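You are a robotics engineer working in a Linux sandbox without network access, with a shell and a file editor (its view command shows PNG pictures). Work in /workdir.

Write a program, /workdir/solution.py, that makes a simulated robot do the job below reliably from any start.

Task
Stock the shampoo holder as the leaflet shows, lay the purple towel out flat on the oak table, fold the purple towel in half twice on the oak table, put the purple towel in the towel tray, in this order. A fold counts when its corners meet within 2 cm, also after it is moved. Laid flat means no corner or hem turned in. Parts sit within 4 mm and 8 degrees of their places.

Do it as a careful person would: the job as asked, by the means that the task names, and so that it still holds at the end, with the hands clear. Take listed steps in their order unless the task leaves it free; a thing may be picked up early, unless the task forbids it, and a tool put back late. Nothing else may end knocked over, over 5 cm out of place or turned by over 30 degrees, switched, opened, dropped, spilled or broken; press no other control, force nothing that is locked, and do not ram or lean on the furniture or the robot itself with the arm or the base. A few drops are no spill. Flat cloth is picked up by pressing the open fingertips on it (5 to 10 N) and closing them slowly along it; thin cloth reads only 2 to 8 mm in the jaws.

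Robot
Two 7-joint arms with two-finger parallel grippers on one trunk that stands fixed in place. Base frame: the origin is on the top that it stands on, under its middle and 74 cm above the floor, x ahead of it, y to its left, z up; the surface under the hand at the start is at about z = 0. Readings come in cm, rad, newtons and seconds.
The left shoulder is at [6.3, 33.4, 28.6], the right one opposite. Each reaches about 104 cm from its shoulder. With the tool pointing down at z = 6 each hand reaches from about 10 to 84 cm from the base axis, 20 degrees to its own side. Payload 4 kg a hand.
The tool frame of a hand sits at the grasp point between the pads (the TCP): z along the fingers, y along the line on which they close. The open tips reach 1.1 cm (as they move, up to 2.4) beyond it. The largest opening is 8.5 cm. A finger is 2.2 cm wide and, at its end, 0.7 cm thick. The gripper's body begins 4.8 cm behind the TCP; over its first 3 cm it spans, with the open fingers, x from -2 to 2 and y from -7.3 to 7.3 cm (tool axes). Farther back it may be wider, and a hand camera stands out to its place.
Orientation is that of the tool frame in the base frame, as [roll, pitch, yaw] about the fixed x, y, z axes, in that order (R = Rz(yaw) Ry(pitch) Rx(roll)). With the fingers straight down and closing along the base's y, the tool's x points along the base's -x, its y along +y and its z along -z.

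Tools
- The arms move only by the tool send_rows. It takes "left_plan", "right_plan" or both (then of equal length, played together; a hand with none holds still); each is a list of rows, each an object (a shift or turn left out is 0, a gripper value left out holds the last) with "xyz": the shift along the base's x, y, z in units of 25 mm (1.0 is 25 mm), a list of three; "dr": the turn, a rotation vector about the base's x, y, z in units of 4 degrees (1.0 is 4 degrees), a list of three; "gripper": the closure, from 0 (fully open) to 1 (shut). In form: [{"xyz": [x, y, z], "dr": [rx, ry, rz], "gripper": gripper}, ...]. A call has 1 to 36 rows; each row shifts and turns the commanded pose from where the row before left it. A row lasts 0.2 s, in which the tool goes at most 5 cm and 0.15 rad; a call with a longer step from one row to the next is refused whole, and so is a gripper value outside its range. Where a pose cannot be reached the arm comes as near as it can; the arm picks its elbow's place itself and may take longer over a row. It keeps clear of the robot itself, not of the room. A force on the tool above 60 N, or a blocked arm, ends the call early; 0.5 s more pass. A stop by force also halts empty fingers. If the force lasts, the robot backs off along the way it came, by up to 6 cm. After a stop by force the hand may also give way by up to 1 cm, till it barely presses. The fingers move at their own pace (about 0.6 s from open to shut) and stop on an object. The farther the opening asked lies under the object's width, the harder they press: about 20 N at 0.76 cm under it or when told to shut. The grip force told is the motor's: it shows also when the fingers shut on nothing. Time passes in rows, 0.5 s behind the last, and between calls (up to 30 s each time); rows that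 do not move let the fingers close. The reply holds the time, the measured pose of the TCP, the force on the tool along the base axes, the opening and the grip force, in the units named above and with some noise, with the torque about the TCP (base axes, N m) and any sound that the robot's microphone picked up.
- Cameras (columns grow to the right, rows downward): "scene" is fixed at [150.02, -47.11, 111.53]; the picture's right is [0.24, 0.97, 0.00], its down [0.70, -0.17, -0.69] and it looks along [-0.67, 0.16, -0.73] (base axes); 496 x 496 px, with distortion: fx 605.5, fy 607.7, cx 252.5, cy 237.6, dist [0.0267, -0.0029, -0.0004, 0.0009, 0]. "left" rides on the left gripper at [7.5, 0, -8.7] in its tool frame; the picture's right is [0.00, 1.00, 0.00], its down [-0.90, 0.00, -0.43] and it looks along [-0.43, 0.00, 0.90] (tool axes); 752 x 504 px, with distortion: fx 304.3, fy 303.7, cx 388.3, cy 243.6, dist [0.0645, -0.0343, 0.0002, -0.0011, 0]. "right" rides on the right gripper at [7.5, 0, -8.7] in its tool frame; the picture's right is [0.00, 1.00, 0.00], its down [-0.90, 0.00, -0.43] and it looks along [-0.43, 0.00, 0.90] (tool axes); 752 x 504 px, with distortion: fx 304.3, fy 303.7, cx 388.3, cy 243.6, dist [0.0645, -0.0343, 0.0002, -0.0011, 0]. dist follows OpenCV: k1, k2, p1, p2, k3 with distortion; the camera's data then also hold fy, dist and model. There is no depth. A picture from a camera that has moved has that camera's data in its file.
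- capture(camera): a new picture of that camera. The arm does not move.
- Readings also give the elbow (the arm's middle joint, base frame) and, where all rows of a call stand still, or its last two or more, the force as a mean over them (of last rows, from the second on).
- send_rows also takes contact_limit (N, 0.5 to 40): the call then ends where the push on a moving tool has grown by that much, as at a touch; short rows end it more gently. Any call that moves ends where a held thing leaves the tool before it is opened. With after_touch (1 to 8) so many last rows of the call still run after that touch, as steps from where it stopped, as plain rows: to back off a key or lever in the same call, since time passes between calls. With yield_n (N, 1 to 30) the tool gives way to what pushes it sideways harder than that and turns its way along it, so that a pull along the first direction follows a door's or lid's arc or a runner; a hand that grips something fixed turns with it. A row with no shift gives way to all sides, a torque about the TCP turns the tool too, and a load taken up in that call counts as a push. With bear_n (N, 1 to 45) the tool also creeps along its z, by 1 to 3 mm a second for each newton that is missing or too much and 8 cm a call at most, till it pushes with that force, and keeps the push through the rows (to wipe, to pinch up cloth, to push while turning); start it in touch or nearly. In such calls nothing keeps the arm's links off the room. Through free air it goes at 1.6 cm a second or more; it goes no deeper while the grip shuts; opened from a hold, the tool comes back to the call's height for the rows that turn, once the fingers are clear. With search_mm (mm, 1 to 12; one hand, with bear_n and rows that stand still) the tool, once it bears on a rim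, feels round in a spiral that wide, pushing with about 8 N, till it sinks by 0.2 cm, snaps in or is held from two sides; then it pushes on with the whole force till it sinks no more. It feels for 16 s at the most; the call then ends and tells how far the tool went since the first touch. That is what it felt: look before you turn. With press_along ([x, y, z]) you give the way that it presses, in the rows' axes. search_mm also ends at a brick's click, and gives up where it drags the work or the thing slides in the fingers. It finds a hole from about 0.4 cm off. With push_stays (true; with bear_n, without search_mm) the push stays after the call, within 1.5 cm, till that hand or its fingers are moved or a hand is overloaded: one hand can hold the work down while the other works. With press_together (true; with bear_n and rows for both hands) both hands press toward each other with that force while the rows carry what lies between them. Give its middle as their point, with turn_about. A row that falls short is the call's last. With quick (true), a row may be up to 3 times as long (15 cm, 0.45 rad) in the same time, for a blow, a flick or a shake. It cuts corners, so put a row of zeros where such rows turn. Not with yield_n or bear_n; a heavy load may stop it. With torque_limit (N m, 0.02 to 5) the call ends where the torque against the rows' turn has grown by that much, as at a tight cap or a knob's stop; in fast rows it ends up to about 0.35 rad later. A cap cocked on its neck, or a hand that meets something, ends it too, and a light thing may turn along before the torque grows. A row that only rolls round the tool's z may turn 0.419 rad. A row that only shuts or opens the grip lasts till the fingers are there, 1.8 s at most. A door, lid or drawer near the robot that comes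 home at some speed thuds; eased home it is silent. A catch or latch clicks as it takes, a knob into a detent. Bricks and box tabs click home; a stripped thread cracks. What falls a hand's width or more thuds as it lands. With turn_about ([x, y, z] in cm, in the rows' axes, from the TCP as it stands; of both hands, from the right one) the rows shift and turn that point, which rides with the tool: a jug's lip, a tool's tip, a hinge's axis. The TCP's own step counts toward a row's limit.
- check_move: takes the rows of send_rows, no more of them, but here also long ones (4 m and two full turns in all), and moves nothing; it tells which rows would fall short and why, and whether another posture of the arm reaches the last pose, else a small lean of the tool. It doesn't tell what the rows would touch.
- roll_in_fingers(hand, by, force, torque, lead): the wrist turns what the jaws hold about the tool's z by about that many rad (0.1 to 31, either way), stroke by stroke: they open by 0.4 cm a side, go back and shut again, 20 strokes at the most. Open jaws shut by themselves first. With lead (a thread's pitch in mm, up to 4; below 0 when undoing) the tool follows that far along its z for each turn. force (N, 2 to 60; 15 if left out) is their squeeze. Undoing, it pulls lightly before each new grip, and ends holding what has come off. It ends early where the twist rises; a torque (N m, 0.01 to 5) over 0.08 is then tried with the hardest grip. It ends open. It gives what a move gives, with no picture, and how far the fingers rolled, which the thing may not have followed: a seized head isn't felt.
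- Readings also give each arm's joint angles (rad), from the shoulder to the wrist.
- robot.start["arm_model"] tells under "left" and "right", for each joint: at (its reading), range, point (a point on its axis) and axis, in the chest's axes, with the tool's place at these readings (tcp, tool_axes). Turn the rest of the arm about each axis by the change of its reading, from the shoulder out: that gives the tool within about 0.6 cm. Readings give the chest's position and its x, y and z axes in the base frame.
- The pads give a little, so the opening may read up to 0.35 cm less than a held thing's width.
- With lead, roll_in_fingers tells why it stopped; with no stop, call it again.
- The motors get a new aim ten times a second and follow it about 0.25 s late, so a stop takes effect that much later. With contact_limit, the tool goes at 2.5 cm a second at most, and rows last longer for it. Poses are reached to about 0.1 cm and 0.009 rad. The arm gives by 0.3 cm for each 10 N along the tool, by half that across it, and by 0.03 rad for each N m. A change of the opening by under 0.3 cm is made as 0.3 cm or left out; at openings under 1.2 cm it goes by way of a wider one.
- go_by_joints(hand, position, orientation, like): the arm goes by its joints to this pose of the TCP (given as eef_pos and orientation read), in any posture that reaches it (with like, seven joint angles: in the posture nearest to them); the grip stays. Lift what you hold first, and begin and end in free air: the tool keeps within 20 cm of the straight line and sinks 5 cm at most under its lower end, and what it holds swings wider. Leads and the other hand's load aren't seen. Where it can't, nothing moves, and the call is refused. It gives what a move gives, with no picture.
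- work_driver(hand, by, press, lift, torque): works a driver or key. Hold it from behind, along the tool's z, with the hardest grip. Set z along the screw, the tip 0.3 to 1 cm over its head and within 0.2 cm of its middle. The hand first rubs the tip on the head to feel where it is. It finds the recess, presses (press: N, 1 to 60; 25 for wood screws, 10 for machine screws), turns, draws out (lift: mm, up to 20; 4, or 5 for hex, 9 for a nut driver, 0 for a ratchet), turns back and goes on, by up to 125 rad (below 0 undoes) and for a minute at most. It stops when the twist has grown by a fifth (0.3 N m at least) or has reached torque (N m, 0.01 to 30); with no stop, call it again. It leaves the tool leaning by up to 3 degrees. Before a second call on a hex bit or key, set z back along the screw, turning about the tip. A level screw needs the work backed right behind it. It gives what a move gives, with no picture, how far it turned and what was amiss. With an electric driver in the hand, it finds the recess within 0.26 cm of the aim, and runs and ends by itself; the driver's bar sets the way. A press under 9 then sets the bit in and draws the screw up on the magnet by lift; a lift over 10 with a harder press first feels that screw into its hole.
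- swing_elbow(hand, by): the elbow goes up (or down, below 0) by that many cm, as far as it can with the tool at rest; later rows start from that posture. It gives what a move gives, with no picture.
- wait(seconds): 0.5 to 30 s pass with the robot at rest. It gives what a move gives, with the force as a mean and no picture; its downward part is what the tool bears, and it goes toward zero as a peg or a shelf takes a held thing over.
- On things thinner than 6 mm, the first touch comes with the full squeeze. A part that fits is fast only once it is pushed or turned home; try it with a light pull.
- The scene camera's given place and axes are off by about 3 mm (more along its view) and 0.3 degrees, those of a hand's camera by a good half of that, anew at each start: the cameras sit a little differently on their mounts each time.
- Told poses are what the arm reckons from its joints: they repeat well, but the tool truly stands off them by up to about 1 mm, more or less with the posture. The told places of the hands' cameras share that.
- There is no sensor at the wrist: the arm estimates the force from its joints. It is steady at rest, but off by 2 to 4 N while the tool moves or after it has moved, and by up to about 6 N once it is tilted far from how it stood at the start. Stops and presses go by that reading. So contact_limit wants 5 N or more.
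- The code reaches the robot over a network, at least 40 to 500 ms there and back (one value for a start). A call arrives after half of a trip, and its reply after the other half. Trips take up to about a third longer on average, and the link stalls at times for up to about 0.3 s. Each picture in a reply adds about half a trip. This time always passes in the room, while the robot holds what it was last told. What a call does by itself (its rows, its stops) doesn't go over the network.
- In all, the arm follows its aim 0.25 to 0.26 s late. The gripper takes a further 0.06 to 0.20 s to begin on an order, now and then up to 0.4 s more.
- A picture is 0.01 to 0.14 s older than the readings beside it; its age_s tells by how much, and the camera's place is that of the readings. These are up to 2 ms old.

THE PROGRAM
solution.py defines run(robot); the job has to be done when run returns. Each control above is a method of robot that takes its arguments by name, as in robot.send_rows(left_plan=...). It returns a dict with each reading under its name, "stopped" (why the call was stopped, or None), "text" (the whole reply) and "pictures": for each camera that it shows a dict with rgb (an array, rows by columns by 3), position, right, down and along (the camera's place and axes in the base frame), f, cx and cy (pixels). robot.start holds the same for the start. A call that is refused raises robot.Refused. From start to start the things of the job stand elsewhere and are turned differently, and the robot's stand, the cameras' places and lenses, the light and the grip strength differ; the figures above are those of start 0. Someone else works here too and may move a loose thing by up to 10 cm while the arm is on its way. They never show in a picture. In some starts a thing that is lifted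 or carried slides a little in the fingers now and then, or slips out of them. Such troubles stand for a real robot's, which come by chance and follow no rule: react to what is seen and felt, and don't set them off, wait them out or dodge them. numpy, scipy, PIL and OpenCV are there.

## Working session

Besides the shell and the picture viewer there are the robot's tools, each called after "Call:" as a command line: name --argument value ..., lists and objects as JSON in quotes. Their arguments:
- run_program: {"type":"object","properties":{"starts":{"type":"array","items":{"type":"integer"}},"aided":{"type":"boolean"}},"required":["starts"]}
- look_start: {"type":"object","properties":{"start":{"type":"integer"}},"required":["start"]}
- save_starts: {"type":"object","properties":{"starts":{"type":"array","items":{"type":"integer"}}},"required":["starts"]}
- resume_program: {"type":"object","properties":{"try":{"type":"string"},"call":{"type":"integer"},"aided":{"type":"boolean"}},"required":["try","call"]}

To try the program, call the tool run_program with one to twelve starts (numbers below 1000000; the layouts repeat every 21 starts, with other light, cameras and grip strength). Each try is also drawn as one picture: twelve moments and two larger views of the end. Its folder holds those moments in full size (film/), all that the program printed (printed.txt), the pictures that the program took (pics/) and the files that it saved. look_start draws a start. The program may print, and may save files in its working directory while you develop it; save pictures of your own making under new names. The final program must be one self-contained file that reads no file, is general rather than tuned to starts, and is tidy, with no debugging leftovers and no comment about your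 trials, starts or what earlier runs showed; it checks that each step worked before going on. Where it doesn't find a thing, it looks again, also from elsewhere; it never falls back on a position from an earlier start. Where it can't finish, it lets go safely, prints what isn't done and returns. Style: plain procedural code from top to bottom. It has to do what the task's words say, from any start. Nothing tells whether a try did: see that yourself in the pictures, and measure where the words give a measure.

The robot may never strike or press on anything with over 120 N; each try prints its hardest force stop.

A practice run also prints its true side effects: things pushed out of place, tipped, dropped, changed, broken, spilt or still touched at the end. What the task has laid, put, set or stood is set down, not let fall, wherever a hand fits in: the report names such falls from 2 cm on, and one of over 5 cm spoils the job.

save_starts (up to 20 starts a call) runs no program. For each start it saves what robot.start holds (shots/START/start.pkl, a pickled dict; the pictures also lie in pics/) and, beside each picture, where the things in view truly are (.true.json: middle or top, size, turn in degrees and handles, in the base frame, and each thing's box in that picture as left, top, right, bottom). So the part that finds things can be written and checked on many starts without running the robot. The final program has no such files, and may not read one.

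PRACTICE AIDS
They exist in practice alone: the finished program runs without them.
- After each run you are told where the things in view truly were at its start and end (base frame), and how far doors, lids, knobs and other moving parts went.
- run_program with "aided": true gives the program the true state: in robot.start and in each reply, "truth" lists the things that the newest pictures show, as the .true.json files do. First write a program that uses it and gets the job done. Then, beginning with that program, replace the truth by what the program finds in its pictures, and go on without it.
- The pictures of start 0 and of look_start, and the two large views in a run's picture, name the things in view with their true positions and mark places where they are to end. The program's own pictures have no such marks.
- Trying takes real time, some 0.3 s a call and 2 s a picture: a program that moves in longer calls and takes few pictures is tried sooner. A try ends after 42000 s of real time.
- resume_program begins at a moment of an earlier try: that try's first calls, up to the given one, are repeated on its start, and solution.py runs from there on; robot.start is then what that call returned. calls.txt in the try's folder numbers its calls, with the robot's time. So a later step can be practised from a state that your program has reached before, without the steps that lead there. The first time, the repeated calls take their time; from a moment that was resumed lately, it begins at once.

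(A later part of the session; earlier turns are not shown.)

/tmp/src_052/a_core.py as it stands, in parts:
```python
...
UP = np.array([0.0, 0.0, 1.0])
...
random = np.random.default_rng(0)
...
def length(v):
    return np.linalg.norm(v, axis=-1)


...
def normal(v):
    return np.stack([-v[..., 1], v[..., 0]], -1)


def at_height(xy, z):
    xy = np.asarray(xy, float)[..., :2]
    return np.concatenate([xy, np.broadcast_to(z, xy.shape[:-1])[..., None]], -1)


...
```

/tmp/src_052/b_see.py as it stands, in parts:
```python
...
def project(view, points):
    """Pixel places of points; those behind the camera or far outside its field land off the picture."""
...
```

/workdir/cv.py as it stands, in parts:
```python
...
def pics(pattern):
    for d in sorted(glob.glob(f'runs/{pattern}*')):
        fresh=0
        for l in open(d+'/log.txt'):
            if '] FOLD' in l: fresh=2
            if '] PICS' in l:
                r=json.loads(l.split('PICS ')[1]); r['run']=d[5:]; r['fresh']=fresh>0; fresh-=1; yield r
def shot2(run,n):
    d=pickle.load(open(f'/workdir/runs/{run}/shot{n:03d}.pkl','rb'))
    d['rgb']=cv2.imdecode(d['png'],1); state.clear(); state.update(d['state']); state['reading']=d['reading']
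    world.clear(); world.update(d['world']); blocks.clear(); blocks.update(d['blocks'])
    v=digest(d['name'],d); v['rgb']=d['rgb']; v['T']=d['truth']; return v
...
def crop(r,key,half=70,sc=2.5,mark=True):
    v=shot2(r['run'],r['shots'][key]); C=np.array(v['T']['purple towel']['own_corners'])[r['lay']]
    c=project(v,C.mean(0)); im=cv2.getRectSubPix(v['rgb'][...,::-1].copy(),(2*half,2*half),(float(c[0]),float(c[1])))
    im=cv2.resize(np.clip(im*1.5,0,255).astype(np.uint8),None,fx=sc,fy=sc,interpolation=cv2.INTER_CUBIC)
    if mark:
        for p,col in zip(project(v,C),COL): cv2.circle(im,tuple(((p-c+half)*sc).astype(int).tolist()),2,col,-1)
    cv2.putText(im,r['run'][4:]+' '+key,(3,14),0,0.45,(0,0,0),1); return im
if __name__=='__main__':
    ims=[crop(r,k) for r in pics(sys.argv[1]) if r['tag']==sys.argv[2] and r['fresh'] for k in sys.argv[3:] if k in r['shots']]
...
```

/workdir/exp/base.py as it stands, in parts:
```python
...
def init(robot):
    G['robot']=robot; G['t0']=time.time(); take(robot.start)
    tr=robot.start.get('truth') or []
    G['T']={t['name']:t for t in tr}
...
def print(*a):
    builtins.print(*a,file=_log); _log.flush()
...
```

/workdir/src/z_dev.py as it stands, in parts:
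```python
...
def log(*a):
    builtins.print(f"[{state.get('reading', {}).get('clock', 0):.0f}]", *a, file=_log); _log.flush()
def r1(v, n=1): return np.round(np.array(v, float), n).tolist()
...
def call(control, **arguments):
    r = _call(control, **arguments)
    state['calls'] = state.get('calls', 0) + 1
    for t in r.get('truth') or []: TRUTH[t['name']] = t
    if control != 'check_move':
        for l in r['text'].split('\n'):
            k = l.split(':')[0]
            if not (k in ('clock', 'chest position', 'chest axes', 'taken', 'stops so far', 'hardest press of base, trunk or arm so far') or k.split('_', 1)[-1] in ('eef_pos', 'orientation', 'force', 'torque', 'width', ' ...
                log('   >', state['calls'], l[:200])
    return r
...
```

View /workdir/v/m.png

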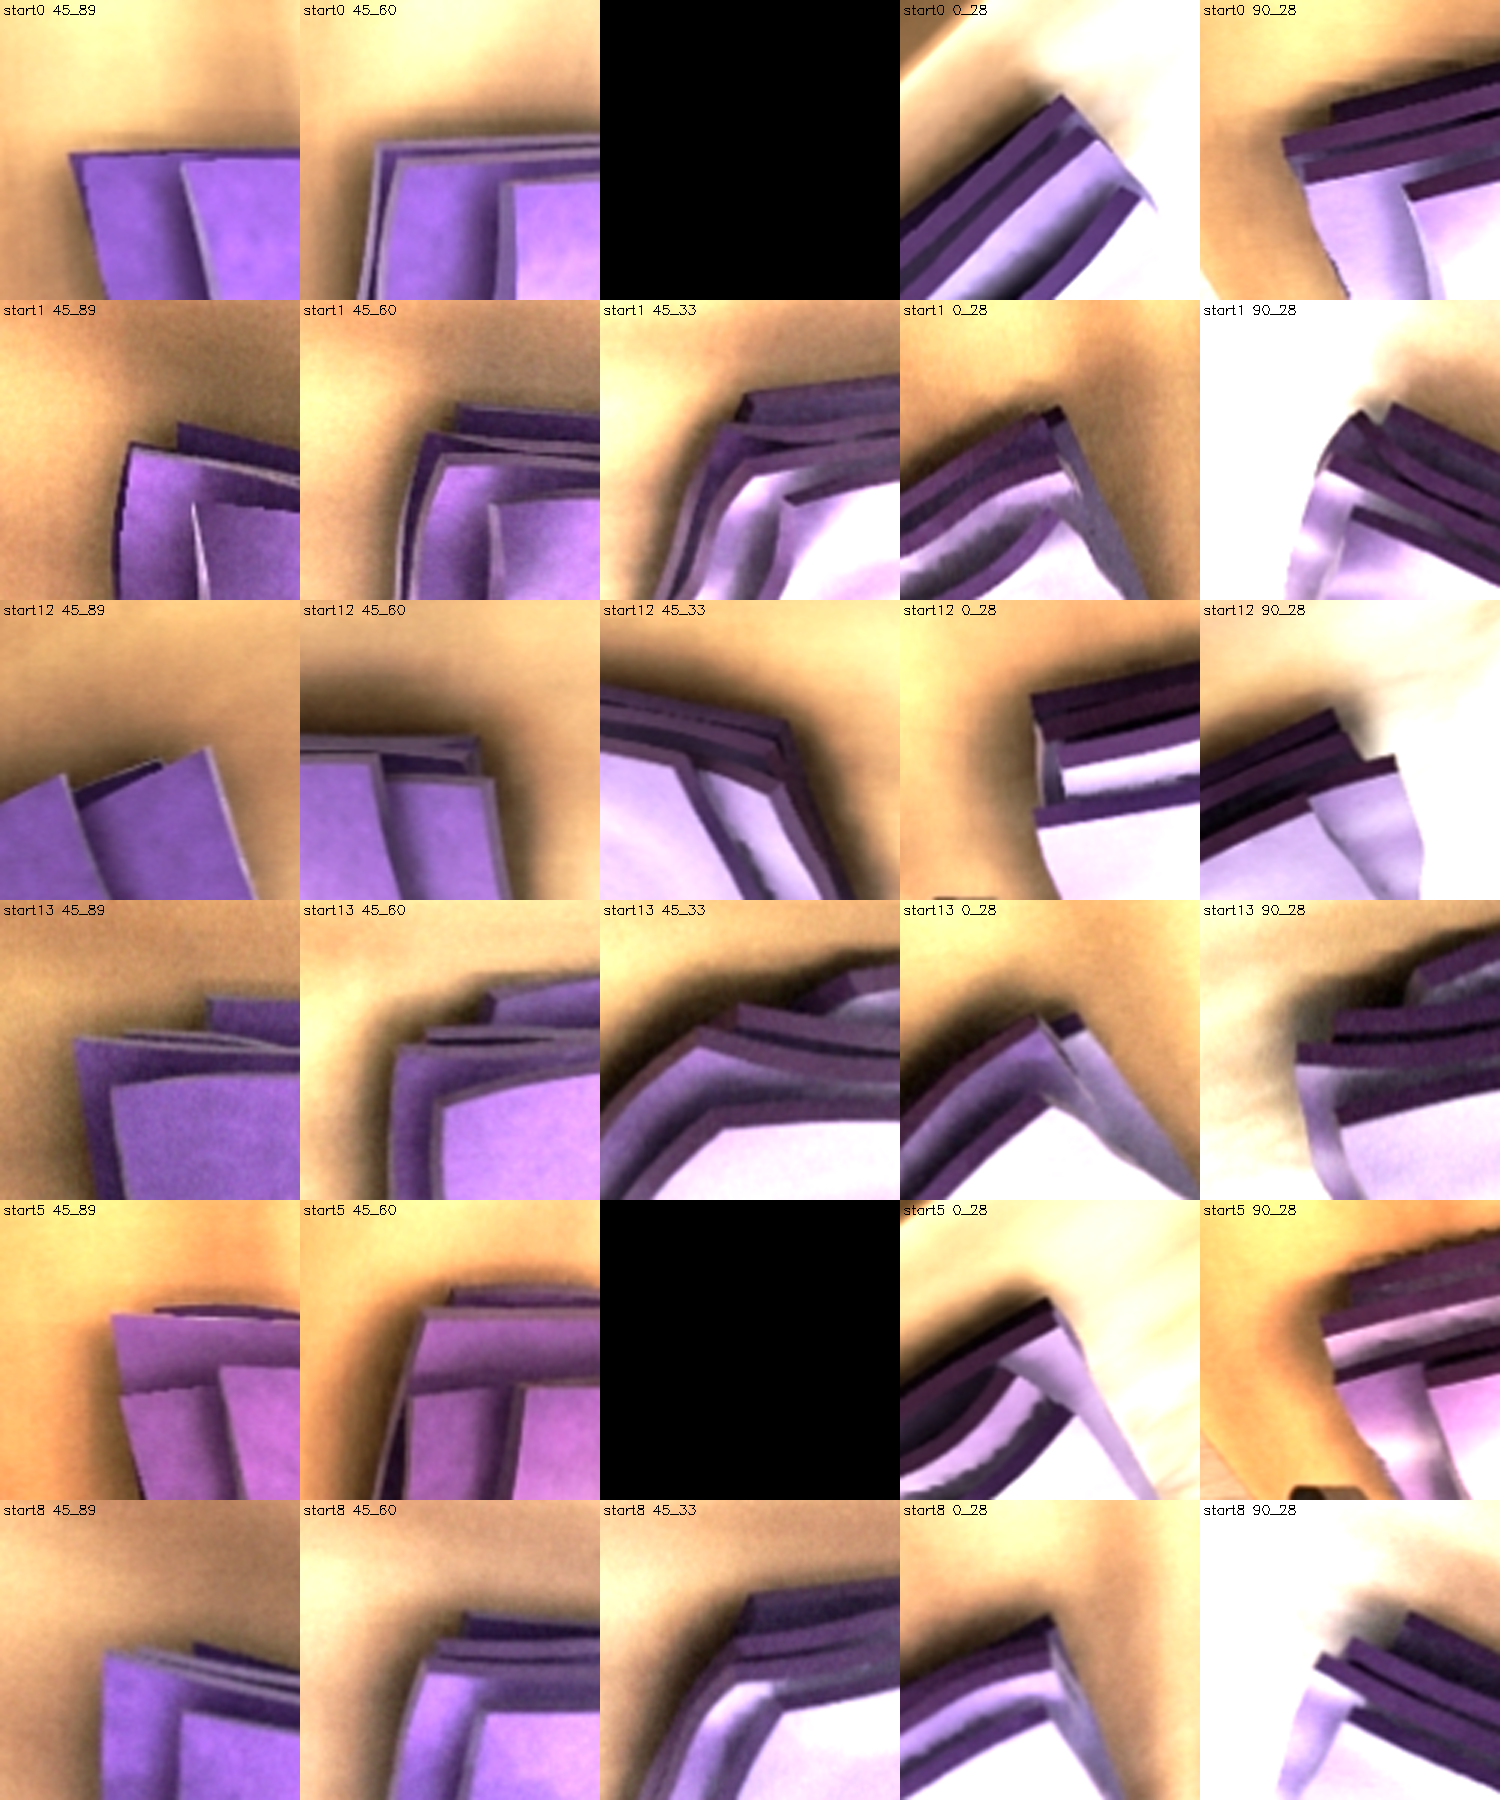

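```bash
cd /workdir && cat > fit4.py <<'E'
from cv import *
import sys
H=int(os.environ.get('H',44)); PAR=dict(tau=0.3,sil=0.12,prior=1.0,n=2500,starts=4,g=0.12)
PAR.update(eval(os.environ.get('PAR','{}')))
def patch_of(view, origin, axes):
    """A square of the view round the origin: gains for a border between neighbours, for being cloth, and the camera's matrix."""
    centre = project(view, origin); half = H
    cut = lambda image: cv2.getRectSubPix(np.asarray(image, np.float32), (2 * half + 1, 2 * half + 1), tuple(np.round(centre).tolist()))
    colour = np.log(cv2.GaussianBlur(np.stack([cut(view['rgb'][..., k]) for k in range(3)], -1), (0, 0), 0.8) + 12)
    sharp = [length(np.diff(colour, axis=k, append=0)) for k in (0, 1)]
    sharp = [s - ndimage.median_filter(s, size) for s, size in zip(sharp, ((11, 1), (1, 11)))]
    y, x = np.mgrid[-half:half + 1, -half:half + 1]
    weight = cut(view['usable']) * np.clip((half - 2 - np.hypot(x, y)) / 14, 0, 1)
    gains = [weight * (np.tanh(np.maximum(s, 0) / PAR['g']) - PAR['tau']) for s in sharp]
    cloth = weight * (2 * cut(view['purple']) - 1) * PAR['sil']
    probe = np.array(list(itertools.product((-4, -1, 2), (-4, -1, 2), (-2, 0, 2))), float)
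    px = project(view, origin + probe @ axes) - np.round(centre) + half
    depth = (origin + probe @ axes - view['position']) @ view['axes'][2]
    matrix = np.linalg.lstsq(np.c_[probe, np.ones(len(probe))], np.c_[px * depth[:, None], depth], rcond=None)[0]
    return np.array(gains + [cloth], np.float32), matrix
LEG=7.0
SLAB=np.array([(u,v,z) for z in (0.24,-0.24) for u,v in ((0,0),(0,-LEG),(-LEG,-LEG),(-LEG,0))])
FACES=np.array([(0,1,5,4),(0,3,7,4),(0,1,2,3)])
SPREAD=np.array([1.2,1.2,0.35,0.15,0.15,0.06])
def fit_layers(views, origin, axes, init=None):
    patches=[patch_of(v,origin,axes) for v in views]; side=2*H+1
    G=np.concatenate([p[0] for p in patches],1); M=np.array([p[1] for p in patches])
    nominal=np.zeros((4,6)); nominal[:,2]=np.arange(4)*0.6-0.85
    def draw(layer,k):
        u,v,z,su,sv,yaw=layer
        pts=SLAB@np.array([[1,yaw,su],[-yaw,1,sv],[0,0,1]])+(u,v,z)
        q=pts@M[:,:3]+M[:,3:]; px=np.round(16*q[...,:2]/q[...,2:]).astype(np.int32)[:,FACES]
        im=np.zeros((len(M),side,side),np.uint8)
        for i in range(len(M)):
            for j in range(3): cv2.fillConvexPoly(im[i],px[i,j],3*k+j+1,shift=4)
        return im.reshape(-1,side)
    def score(ims,P,G):
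        L=np.maximum(np.maximum(ims[0],ims[1]),np.maximum(ims[2],ims[3]))
        s=np.vdot(G[0,:-1],L[1:]!=L[:-1])+np.vdot(G[1,:,:-1],L[:,1:]!=L[:,:-1])+np.vdot(G[2],L>0)
        return s-PAR['prior']*len(M)*(((P-nominal)/SPREAD)**2).sum()
    Gs=[np.array([cv2.GaussianBlur(cv2.dilate(g,np.ones((d,d))) if i<2 else g,(0,0),s) for i,g in enumerate(G)]) for s,d in ((1.5,3),(0.8,1),(0.4,1))]
    out=[]
    for st in range(PAR['starts']):
        P=nominal+random.normal(0,0.4,(4,6))*SPREAD if init is None else init.copy(); ims=[draw(P[k],k) for k in range(4)]
        for ph,(Gp,T) in enumerate(zip(Gs,(3.0,1.5,0.3))):
            cur=score(ims,P,Gp)
            for it in range(PAR['n']//3):
                k=it%4; Q=P.copy(); Q[k]+=random.normal(0,1,6)*SPREAD*np.exp(random.uniform(-3,0))*(random.random(6)<0.5)
                new=ims.copy(); new[k]=draw(Q[k],k); s=score(new,Q,Gp)
                if s>cur-T*random.exponential(): P,ims,cur=Q,new,s
        out.append((cur,P,ims))
    out.sort(key=lambda o:-o[0]); return out,G
def spread(C): return length(C[:,None,:2]-C[:,:2]).max()
def case(r,keys):
    views=[shot2(r['run'],r['shots'][k]) for k in keys if k in r['shots']]
    W=np.array(r['ways']); axes=np.vstack([at_height(W,0.0),UP]); origin=at_height(np.array(r['corner'])-0.7*W[0]-0.5*W[1],r['floor']+1.2)
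    C=(np.array(views[0]['T']['purple towel']['own_corners'])[r['lay']]-origin)@axes.T
    return views,origin,axes,C
if __name__=='__main__':
    rows=[]; E=[]
    for r in pics(sys.argv[1]):
        if r['tag']!=sys.argv[2] or not r['fresh']: continue
        views,origin,axes,C=case(r,sys.argv[3:]); t=time.time(); out,G=fit_layers(views,origin,axes); s,P,ims=out[0]
        I=np.zeros((4,6)); I[:,:3]=C; o2=fit_layers(views,origin,axes,I)[0] if os.environ.get('TRUE') else out
        e=length(P[:,:2]-C[:,:2]); E.append(e)
        print(r['run'][4:].ljust(8),len(views),'true %.1f est %.1f'%(spread(C),spread(P)),'err',r1(e),'d14',r1(P[3,:2]-P[0,:2]-C[3,:2]+C[0,:2]),'scores',[int(o[0]) for o in out],'true init',int(o2[0][0]),r1(length(o2[0][1][:,:2]-C[:,:2])),'%.0fs'%(time.time()-t),flush=True)
        L=np.max(ims,0); b=(L!=np.roll(L,-1,0))|(L!=np.roll(L,-1,1))
        rgb=np.vstack([cv2.getRectSubPix(v['rgb'][...,::-1].copy(),(2*H+1,2*H+1),tuple(np.round(project(v,origin)).tolist())) for v in views]); rgb=np.clip(rgb*1.4,0,255).astype(np.uint8)
        o=rgb.copy(); o[b]=(0,255,0); g=np.repeat(np.clip((np.maximum(G[0],G[1])+0.3)*255,0,255).astype(np.uint8)[...,None],3,2)
        im=np.hstack([o,g]); rows.append(np.vstack([im,np.zeros(((2*H+1)*len(sys.argv[3:])-len(im),im.shape[1],3),np.uint8)]))
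    print('mean err',r1(np.mean(E,0),2))
    rows+=[np.zeros_like(rows[0])]*(-len(rows)%4)
    cv2.imwrite('v/m.png',cv2.resize(np.vstack([np.hstack(rows[i:i+4]) for i in range(0,len(rows),4)]),None,fx=2,fy=2,interpolation=cv2.INTER_NEAREST))
E
TRUE=1 python3 fit4.py 053 table 45_89 90_28 0_28
```

```text
Traceback (most recent call last):
  File "/workdir/fit4.py", line 63, in <module>
    views,origin,axes,C=case(r,sys.argv[3:]); t=time.time(); out,G=fit_layers(views,origin,axes); s,P,ims=out[0]
                                                                   ~~~~~~~~~~^^^^^^^^^^^^^^^^^^^
  File "/workdir/fit4.py", line 44, in fit_layers
    P=nominal+random.normal(0,0.4,(4,6))*SPREAD if init is None else init.copy(); ims=[draw(P[k],k) for k in range(4)]
                                                                                       ~~~~^^^^^^^^
  File "/workdir/fit4.py", line 35, in draw
    for j in range(3): cv2.fillConvexPoly(im[i],px[i,j],3*k+j+1,shift=4)
                       ~~~~~~~~~~~~~~~~~~^^^^^^^^^^^^^^^^^^^^^^^^^^^^^^^
cv2.error: OpenCV(4.12.0) /io/opencv/modules/imgproc/src/drawing.cpp:2404: error: (-215:Assertion failed) points.checkVector(2, CV_32S) >= 0 in function 'fillConvexPoly'
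```

View /workdir/v/m.png

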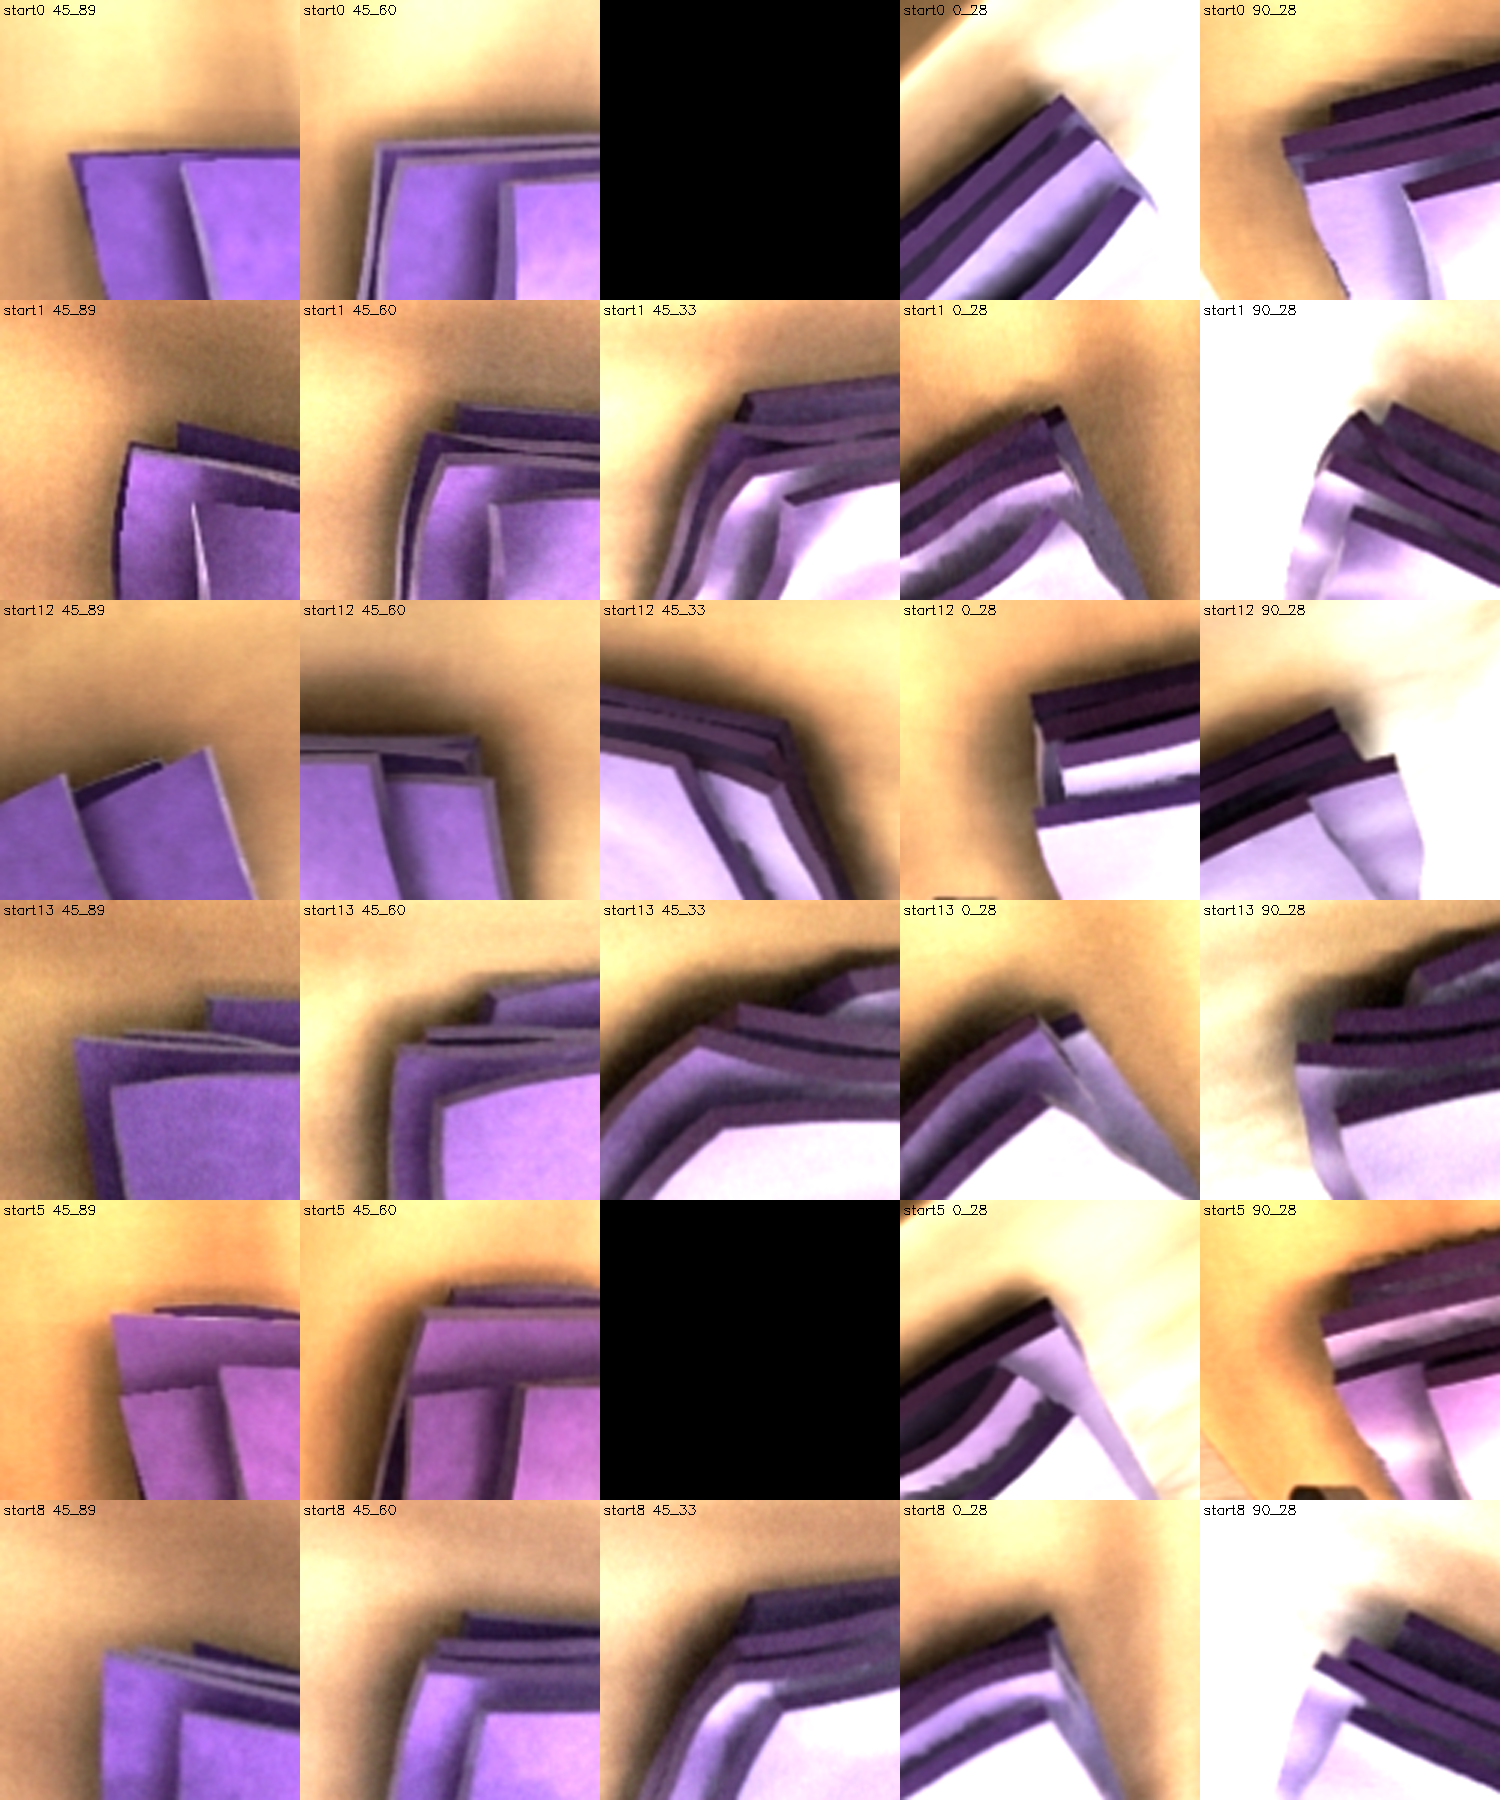

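```bash
cd /workdir; wc -l src/*.py exp/*.py | tail -50; cat build.sh; cat src/a_core.py
```

```text
   364 src/a_core.py
   367 src/b_see.py
   351 src/c_stock.py
   605 src/d_towel.py
    53 src/z_dev.py
   200 exp/base.py
    15 exp/e1.py
    14 exp/e10.py
    14 exp/e11.py
    13 exp/e2.py
    13 exp/e3.py
    14 exp/e4.py
    10 exp/e5.py
    14 exp/e6.py
    17 exp/e7.py
    16 exp/e8.py
    28 exp/e9.py
    16 exp/h1.py
    49 exp/h2.py
    50 exp/h3.py
    69 exp/h4.py
    34 exp/k0.py
    28 exp/k1.py
    18 exp/k10.py
    24 exp/k11.py
    21 exp/k12.py
    15 exp/k13.py
    22 exp/k14.py
    21 exp/k2.py
    17 exp/k3.py
    21 exp/k4.py
    20 exp/k5.py
    21 exp/k6.py
    26 exp/k7.py
    22 exp/k8.py
    26 exp/k9.py
    74 exp/m1.py
    94 exp/n1.py
    20 exp/p1.py
    41 exp/q0.py
     5 exp/q1.py
    18 exp/s1.py
    16 exp/s2.py
    28 exp/s3.py
    12 exp/t1.py
  2936 total
#!/bin/bash
cd /workdir; cat src/[a-e]_*.py src/z_dev.py "$@" > solution.py; python3 -m py_compile solution.py && wc -l solution.py
"""Stock the shampoo holder, then flatten, fold and put away the purple towel.

Lengths are in cm, angles in rad. A pose is (position, rotation matrix) of a hand's TCP;
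a path is the same pair with one more leading axis.
"""
import itertools

import cv2
import numpy as np
from scipy import ndimage, optimize
from scipy.spatial.transform import Rotation

HANDS = ('left', 'right')
SIDE = {'left': 1, 'right': -1}
SHOULDER = {'left': np.array([6.0, 33.0, 28.6]), 'right': np.array([6.0, -33.0, 28.6])}
UPPER_ARM, FOREARM, HAND_LENGTH = 42.08, 31.43, 30.95
CAMERA = np.array([7.5, 0.0, -8.7])
OPEN = 8.5
HEADINGS = np.radians(np.arange(0, 360, 15))
UP = np.array([0.0, 0.0, 1.0])

state = {}       # the robot and its latest readings
world = {}       # name -> (x, y, yaw) of each thing as last seen
frames = {}      # name -> (foot, rotation) of each part for the holder, with z along its axis
blocks = {}      # name -> rounded boxes (x, y, yaw, half length, half width, radius, top) to keep clear of
stocked = set()  # the parts that sit in the holder
random = np.random.default_rng(0)


class Trouble(Exception):
    """A step did not go as planned."""


# ---------------------------------------------------------------- geometry

def wrap(angle):
    return (angle + np.pi) % (2 * np.pi) - np.pi


def length(v):
    return np.linalg.norm(v, axis=-1)


def unit(v):
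    return v / np.maximum(length(v), 1e-9)[..., None]


def direction(angle):
    return np.stack([np.cos(angle), np.sin(angle)], -1)


def bearing(v):
    return np.arctan2(v[..., 1], v[..., 0])


def normal(v):
    return np.stack([-v[..., 1], v[..., 0]], -1)


def at_height(xy, z):
    xy = np.asarray(xy, float)[..., :2]
    return np.concatenate([xy, np.broadcast_to(z, xy.shape[:-1])[..., None]], -1)


def placed(place, points):
    """Points given in a thing's own frame, in the base frame."""
    points = np.array(points, float)
    axis = direction(place[2])
    points[..., :2] = place[:2] + points[..., :1] * axis + points[..., 1:2] * normal(axis)
    return points


def rectangle(size):
    return np.array([[1, 1], [-1, 1], [-1, -1], [1, -1]]) * np.array(size) / 2


def turned(vector):
    return Rotation.from_rotvec(vector).as_matrix()


def tool(heading, tilt=0.0, roll=0.0):
    """Fingers down, camera facing along heading; tilt swings the fingers forward, roll to the left."""
    return Rotation.from_euler('ZXY', [heading, roll, np.pi - tilt]).as_matrix()


def heading_of(rotation):
    return bearing(rotation[..., :2, 1]) - np.pi / 2


def fingertip(opening):
    """How far the tips reach beyond the TCP at this opening."""
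    return 5.7 * np.sqrt(1 - ((opening / 2 - 0.6) / 5.7) ** 2) - 3.3


# ---------------------------------------------------------------- reach and clearance

def pose(hand):
    reading = state['reading']
    rotation = Rotation.from_euler('xyz', reading[hand + '_orientation']).as_matrix()
    return np.array(reading[hand + '_eef_pos'], float), rotation


def opening(hand):
    return state['reading'][hand + '_width']


def force(hand):
    return np.array(state['reading'][hand + '_force'], float)


def posture(hand, position, rotation):
    """Elbow, wrist, shoulder-to-wrist span, wrist bend and wrist twist with the elbow up."""
    axis = rotation[..., 2]
    wrist = position - HAND_LENGTH * axis
    span = length(wrist - SHOULDER[hand])
    along = unit(wrist - SHOULDER[hand])
    ahead = np.clip((UPPER_ARM ** 2 - FOREARM ** 2 + span ** 2) / (2 * span), 0, UPPER_ARM)[..., None]
    elbow = SHOULDER[hand] + ahead * along + np.sqrt(UPPER_ARM ** 2 - ahead ** 2) * unit(UP - along[..., 2:] * along)
    forearm = unit(wrist - elbow)
    bend = np.arccos(np.clip((forearm * axis).sum(-1), -1, 1))
    hinge = np.cross(forearm, axis)
    twist = np.arctan2((hinge * rotation[..., 0]).sum(-1), (hinge * rotation[..., 1]).sum(-1))
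    return elbow, wrist, span, bend, -twist % (2 * np.pi)


def slack(hand, position, rotation):
    """How far inside the arm's limits each pose lies, roughly in cm; below 0 it is out of reach."""
    _, wrist, span, bend, twist = posture(hand, position, rotation)
    offset = wrist - SHOULDER[hand]
    return np.minimum.reduce([71.5 - span, span - 26.0, 30 * (1.97 - bend), 30 * (bend - 0.3),
                              20 * (np.pi - 0.3 - abs(twist - np.pi)),
                              length(offset[..., :2]) - 14.0, 20 * (2.4 - abs(bearing(offset)))])


def hand_spheres(width):
    """Spheres (x, y, z, radius) in the tool frame that cover fingers, body, camera and wrist."""
    tip = fingertip(width)
    half = [(0.55, width / 2 + 0.35, tip - 0.6, 0.6), (-0.55, width / 2 + 0.35, tip - 0.6, 0.6),
            (0, width / 2 + 0.4, tip - 2.2, 1.15), (0, width / 2 + 0.9, tip - 4.2, 1.6),
            (0, 0.25 * width + 3.2, -4.6, 1.7), (0, 0.12 * width + 4.3, -6.8, 2.1), (0, 1.6, -6.8, 2.1),
            (7.8, 3.0, -10.2, 2.3)]
    middle = [(7.8, 0, -10.2, 2.3), (5.0, 0, -12.5, 2.5), (0, 0, -11.0, 4.2)]
    middle += [(0, 0, -z, 4.7) for z in (15, 19, 23, 27, 31)]
    return np.array(half + [(x, -y, z, r) for x, y, z, r in half] + middle)


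def spheres(hand, position, rotation, width, load=None):
    """Centres and radii for hand, load and arm at each pose, and how many of them are not on the arm.

    A load is rows of (x, y, z in the tool frame, drop straight down from there, radius)."""
    own = np.insert(hand_spheres(width), 3, 0.0, axis=1)
    own = own if load is None else np.vstack([own, load])
    centres = position[..., None, :] + own[:, :3] @ np.swapaxes(rotation, -1, -2) - own[:, 3:4] * UP
    elbow, wrist = (joint[..., None, :] for joint in posture(hand, position, rotation)[:2])
    forearm = wrist + (elbow - wrist) * np.linspace(0.2, 1, 5)[:, None]
    upper_arm = elbow + (SHOULDER[hand] - elbow) * np.linspace(0.12, 0.84, 7)[:, None]
    return np.concatenate([centres, forearm, upper_arm], -2), np.r_[own[:, 4], [4.8] * 5, [5.0] * 7], len(own)


def box_distance(points, boxes):
    """Distance of each point from the nearest of the rounded boxes."""
    x, y, yaw, half_x, half_y, radius, top = np.array(boxes, float).T
    dx, dy = points[..., :1] - x, points[..., 1:2] - y
    a = abs(dx * np.cos(yaw) + dy * np.sin(yaw)) - half_x
    b = abs(dy * np.cos(yaw) - dx * np.sin(yaw)) - half_y
    side = np.hypot(np.maximum(a, 0), np.maximum(b, 0)) + np.minimum(np.maximum(a, b), 0) - radius
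    above = points[..., 2:] - top
    return (np.hypot(np.maximum(side, 0), np.maximum(above, 0)) + np.minimum(np.maximum(side, above), 0)).min(-1)


def stand_boxes(hands=HANDS):
    """The robot's camera post and the feet of the given arms."""
    feet = [(*SHOULDER[hand][:2], 0, 0, 0, 5.5, 35) for hand in hands]
    return [(0, 0, 0, 0, 0, 6.0, 16), (0, 0, 0, 0, 0, 3.5, 150)] + feet


def other(hand):
    return HANDS[1 - HANDS.index(hand)]


def arms_apart(first, second):
    gaps = length(first[0][..., :, None, :] - second[0][..., None, :, :]) - first[1][:, None] - second[1]
    return gaps.min((-1, -2))


def clearance(hand, path, width, load=None, ignore=(), alone=False):
    """The least gap to things, the stand and (unless alone) the other arm at each pose."""
    centres, radii, count = spheres(hand, *path, width, load)
    boxes = stand_boxes([other(hand)]) + [box for name in blocks if name not in ignore for box in blocks[name]]
    gap = (box_distance(centres, boxes) - radii).min(-1)
    gap = np.minimum(gap, (box_distance(centres, stand_boxes([hand])[-1:]) - radii)[..., :count].min(-1))
    gap = np.minimum(gap, (centres[..., 2] - radii)[..., radii > 2].min(-1))
    if not alone:
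        resting = spheres(other(hand), *pose(other(hand)), opening(other(hand)))
        gap = np.minimum(gap, arms_apart((centres, radii), resting) - 3.0)
    return gap


def leaned(hand, position, rotation, wanted=1.0):
    """The pose leaned outward or inward just enough to be within reach."""
    angles = np.array(sorted(np.arange(-0.6, 1.25, 0.05), key=abs))
    axis = at_height(-normal(unit((position - SHOULDER[hand])[:2])), 0.0)
    options = turned(angles[:, None] * axis) @ rotation
    room = slack(hand, position[None], options)
    return position, options[np.argmax(np.minimum(room, wanted))]


# ---------------------------------------------------------------- motion

def through(routes, step=4.0):
    """Paths of equal length through the way poses of each hand, none turning past the wrist's stop."""
    paths = {hand: ([], []) for hand in routes}
    for leg in range(len(next(iter(routes.values()))) - 1):
        moves, count = {}, 1
        for hand, poses in routes.items():
            ends = poses[leg:leg + 2]
            joints = [posture(hand, *end) for end in ends]
            start, goal = (bearing(wrist - SHOULDER[hand]) + twist for _, wrist, _, _, twist in joints)
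            spin = goal - start + wrap(heading_of(ends[1][1]) - heading_of(ends[0][1]) - goal + start)
            rest = Rotation.from_matrix(turned(-spin * UP) @ ends[1][1] @ ends[0][1].T).as_rotvec()
            moves[hand] = spin, rest
            count = max(count, length(ends[1][0] - ends[0][0]) / step, np.hypot(spin, length(rest)) / 0.135)
        share = np.linspace(0, 1, int(np.ceil(count)) + 1)[1:, None]
        for hand, (spin, rest) in moves.items():
            (start, rotation), (goal, _) = routes[hand][leg:leg + 2]
            paths[hand][0].append(start + share * (goal - start))
            paths[hand][1].append(turned(share * spin * UP) @ turned(share * rest) @ rotation)
    return {hand: (np.concatenate(path[0]), np.concatenate(path[1])) for hand, path in paths.items()}


def path_through(hand, poses, step=4.0):
    return through({hand: poses}, step)[hand]


def call(control, **arguments):
    try:
        reply = getattr(state['robot'], control)(**arguments)
    except state['robot'].Refused as refusal:
        raise Trouble(f'{control} was refused: {refusal}')
    if 'left_eef_pos' in reply:
        state['reading'] = reply
    return reply


def play(paths, widths=None, **options):
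    """Sends the paths, with an opening for each row if given; tells whether they ran to their end."""
    plans = {}
    for hand, (positions, rotations) in paths.items():
        here, facing = pose(hand)
        shifts = np.diff(np.vstack([here, positions]), axis=0) / 2.5
        before = np.concatenate([facing[None], rotations[:-1]])
        turns = Rotation.from_matrix(rotations @ np.swapaxes(before, 1, 2)).as_rotvec(degrees=True) / 4
        plans[hand] = [{'xyz': shift.tolist(), 'dr': turn.tolist()} for shift, turn in zip(shifts, turns)]
        if widths is not None:
            for row, width in zip(plans[hand], np.broadcast_to(widths, len(shifts))):
                row['gripper'] = float(np.clip(1 - width / OPEN, 0, 1))
    for first in range(0, len(next(iter(plans.values()))), 36):
        reply = call('send_rows', **{hand + '_plan': rows[first:first + 36] for hand, rows in plans.items()}, **options)
        for hand, (positions, rotations) in paths.items():
            here, facing = pose(hand)
            last = min(first + 36, len(positions)) - 1
            astray = Rotation.from_matrix(facing @ rotations[last].T).magnitude()
            if reply['stopped'] or length(here - positions[last]) > 1.5 or astray > 0.12:
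                return False
    return True


def move(routes, step=3.0, width=None, **options):
    """Moves each hand straight from where it is through its way poses."""
    return play(through({hand: [pose(hand)] + poses for hand, poses in routes.items()}, step), width, **options)


def set_opening(hands, width):
    row = {'gripper': float(np.clip(1 - width / OPEN, 0, 1))}
    call('send_rows', **{hand + '_plan': [row] for hand in hands})


def detours(hand, start, goal):
    """Ever more roundabout lists of way poses between two poses."""
    def lifted(end, height, shift=(0.0, 0.0)):
        return leaned(hand, at_height(end[0][:2] + shift, max(height, end[0][2])), end[1])

    yield []
    for height in (10, 16, 22, 28, 34, 40, 46):
        yield [lifted(start, height), lifted(goal, height)]
    for _ in range(250):
        height = random.uniform(12, 48)
        positions, rotations = path_through(hand, [start, goal])
        middle = (start[0] + goal[0]) / 2, rotations[len(rotations) // 2]
        yield [lifted(start, random.uniform(0, height), random.normal(0, 3, 2)),
               lifted(middle, height, random.normal(0, 14, 2)),
               lifted(goal, random.uniform(0, height), random.normal(0, 3, 2))]


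def route(hand, start, goal, width, load=None, ignore=(), step=4.0):
    """A path that is within reach and clear of everything, or None."""
    ends = np.array([start[0], goal[0]]), np.array([start[1], goal[1]])
    end_gaps, end_slack = clearance(hand, ends, width, load, ignore), slack(hand, *ends)
    if arms_apart(spheres(hand, *goal, width), spheres(other(hand), *pose(other(hand)), opening(other(hand)))) < 1.5:
        return None
    for ways in detours(hand, start, goal):
        positions, rotations = path = path_through(hand, [start] + ways + [goal], min(step, 2.5))
        if slack(hand, *path).min() < min(0, end_slack.min() - 0.3):
            continue
        from_ends = length(positions[:, None] - ends[0])
        needed = np.minimum(2.5, (end_gaps - 0.3 + 0.2 * from_ends).min(1))
        if (clearance(hand, path, width, load, ignore) >= needed).all():
            return path_through(hand, [start] + ways + [goal], step)
    return None


def raise_elbow(hand):
    """The elbow drifts sideways as the wrist turns; this brings it back to the top, where all plans assume it."""
    off = posture(hand, *pose(hand))[0] - state['reading'][hand + '_elbow']
    if length(off) > 9:
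        t = state['reading']['clock']
        call('swing_elbow', hand=hand, by=float(off[2] + 1))
        log('   elbow', r1(off), r1(posture(hand, *pose(hand))[0] - state['reading'][hand + '_elbow']), r1(state['reading']['clock'] - t))


def travel(hand, goal, width=None, load=None, ignore=(), step=4.0):
    """Takes a hand round all obstacles to a pose, setting its opening on the way if one is given."""
    path = route(hand, pose(hand), goal, max(opening(hand), width or 0), load, ignore, step)
    if path is None:
        raise Trouble(f'the {hand} hand has no free way')
    for first in range(0, len(path[0]), 14):
        raise_elbow(hand)
        if not play({hand: [part[first:first + 14] for part in path]}, width):
            raise Trouble(f'the {hand} hand did not arrive')
    raise_elbow(hand)


def overhead(hand, azimuth, radius=42.0, height=42.0, tilt=-0.45):
    """A high pose, its azimuth counted toward the arm's own side."""
    azimuth *= SIDE[hand]
    return at_height(SHOULDER[hand][:2] + radius * direction(azimuth), height), tool(azimuth + np.pi, tilt)


def contorted(hand):
    """Whether the shoulder has swung through to its other posture, which lies close to the joints' stops."""
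    return abs(state['reading'][hand + '_joint angles'][2]) > 1.6


def park(hand):
    goal = overhead(hand, 0.7, radius=38.0, height=38.0, tilt=-0.2)
    if length(pose(hand)[0] - goal[0]) > 1:
        travel(hand, goal)
    if contorted(hand):
        log('   contorted', hand)
        straighten(hand, goal)


def straighten(hand, goal):
    """Lifts a hand clear, then goes to a high pose in the elbow-up posture that all plans assume."""
    position, rotation = pose(hand)
    if position[2] < 36:
        inward = unit(position - SHOULDER[hand])[:2] * np.clip(length((position - SHOULDER[hand])[:2]) - 55, 0, 6)
        move({hand: [(at_height(position[:2] - inward, 37.0), rotation)]})
    elbow, wrist, span, bend, twist = posture(hand, *goal)
    flex = np.arccos((span ** 2 - UPPER_ARM ** 2 - FOREARM ** 2) / (2 * UPPER_ARM * FOREARM))
    joints = [-SIDE[hand] * bearing(wrist - SHOULDER[hand]), np.arccos(unit(elbow - SHOULDER[hand])[2]),
              0, flex, 0, bend, SIDE[hand] * (np.pi - twist)]
    call('go_by_joints', hand=hand, position=goal[0].tolist(), like=[float(angle) for angle in joints],
         orientation=Rotation.from_matrix(goal[1]).as_euler('xyz').tolist())
```

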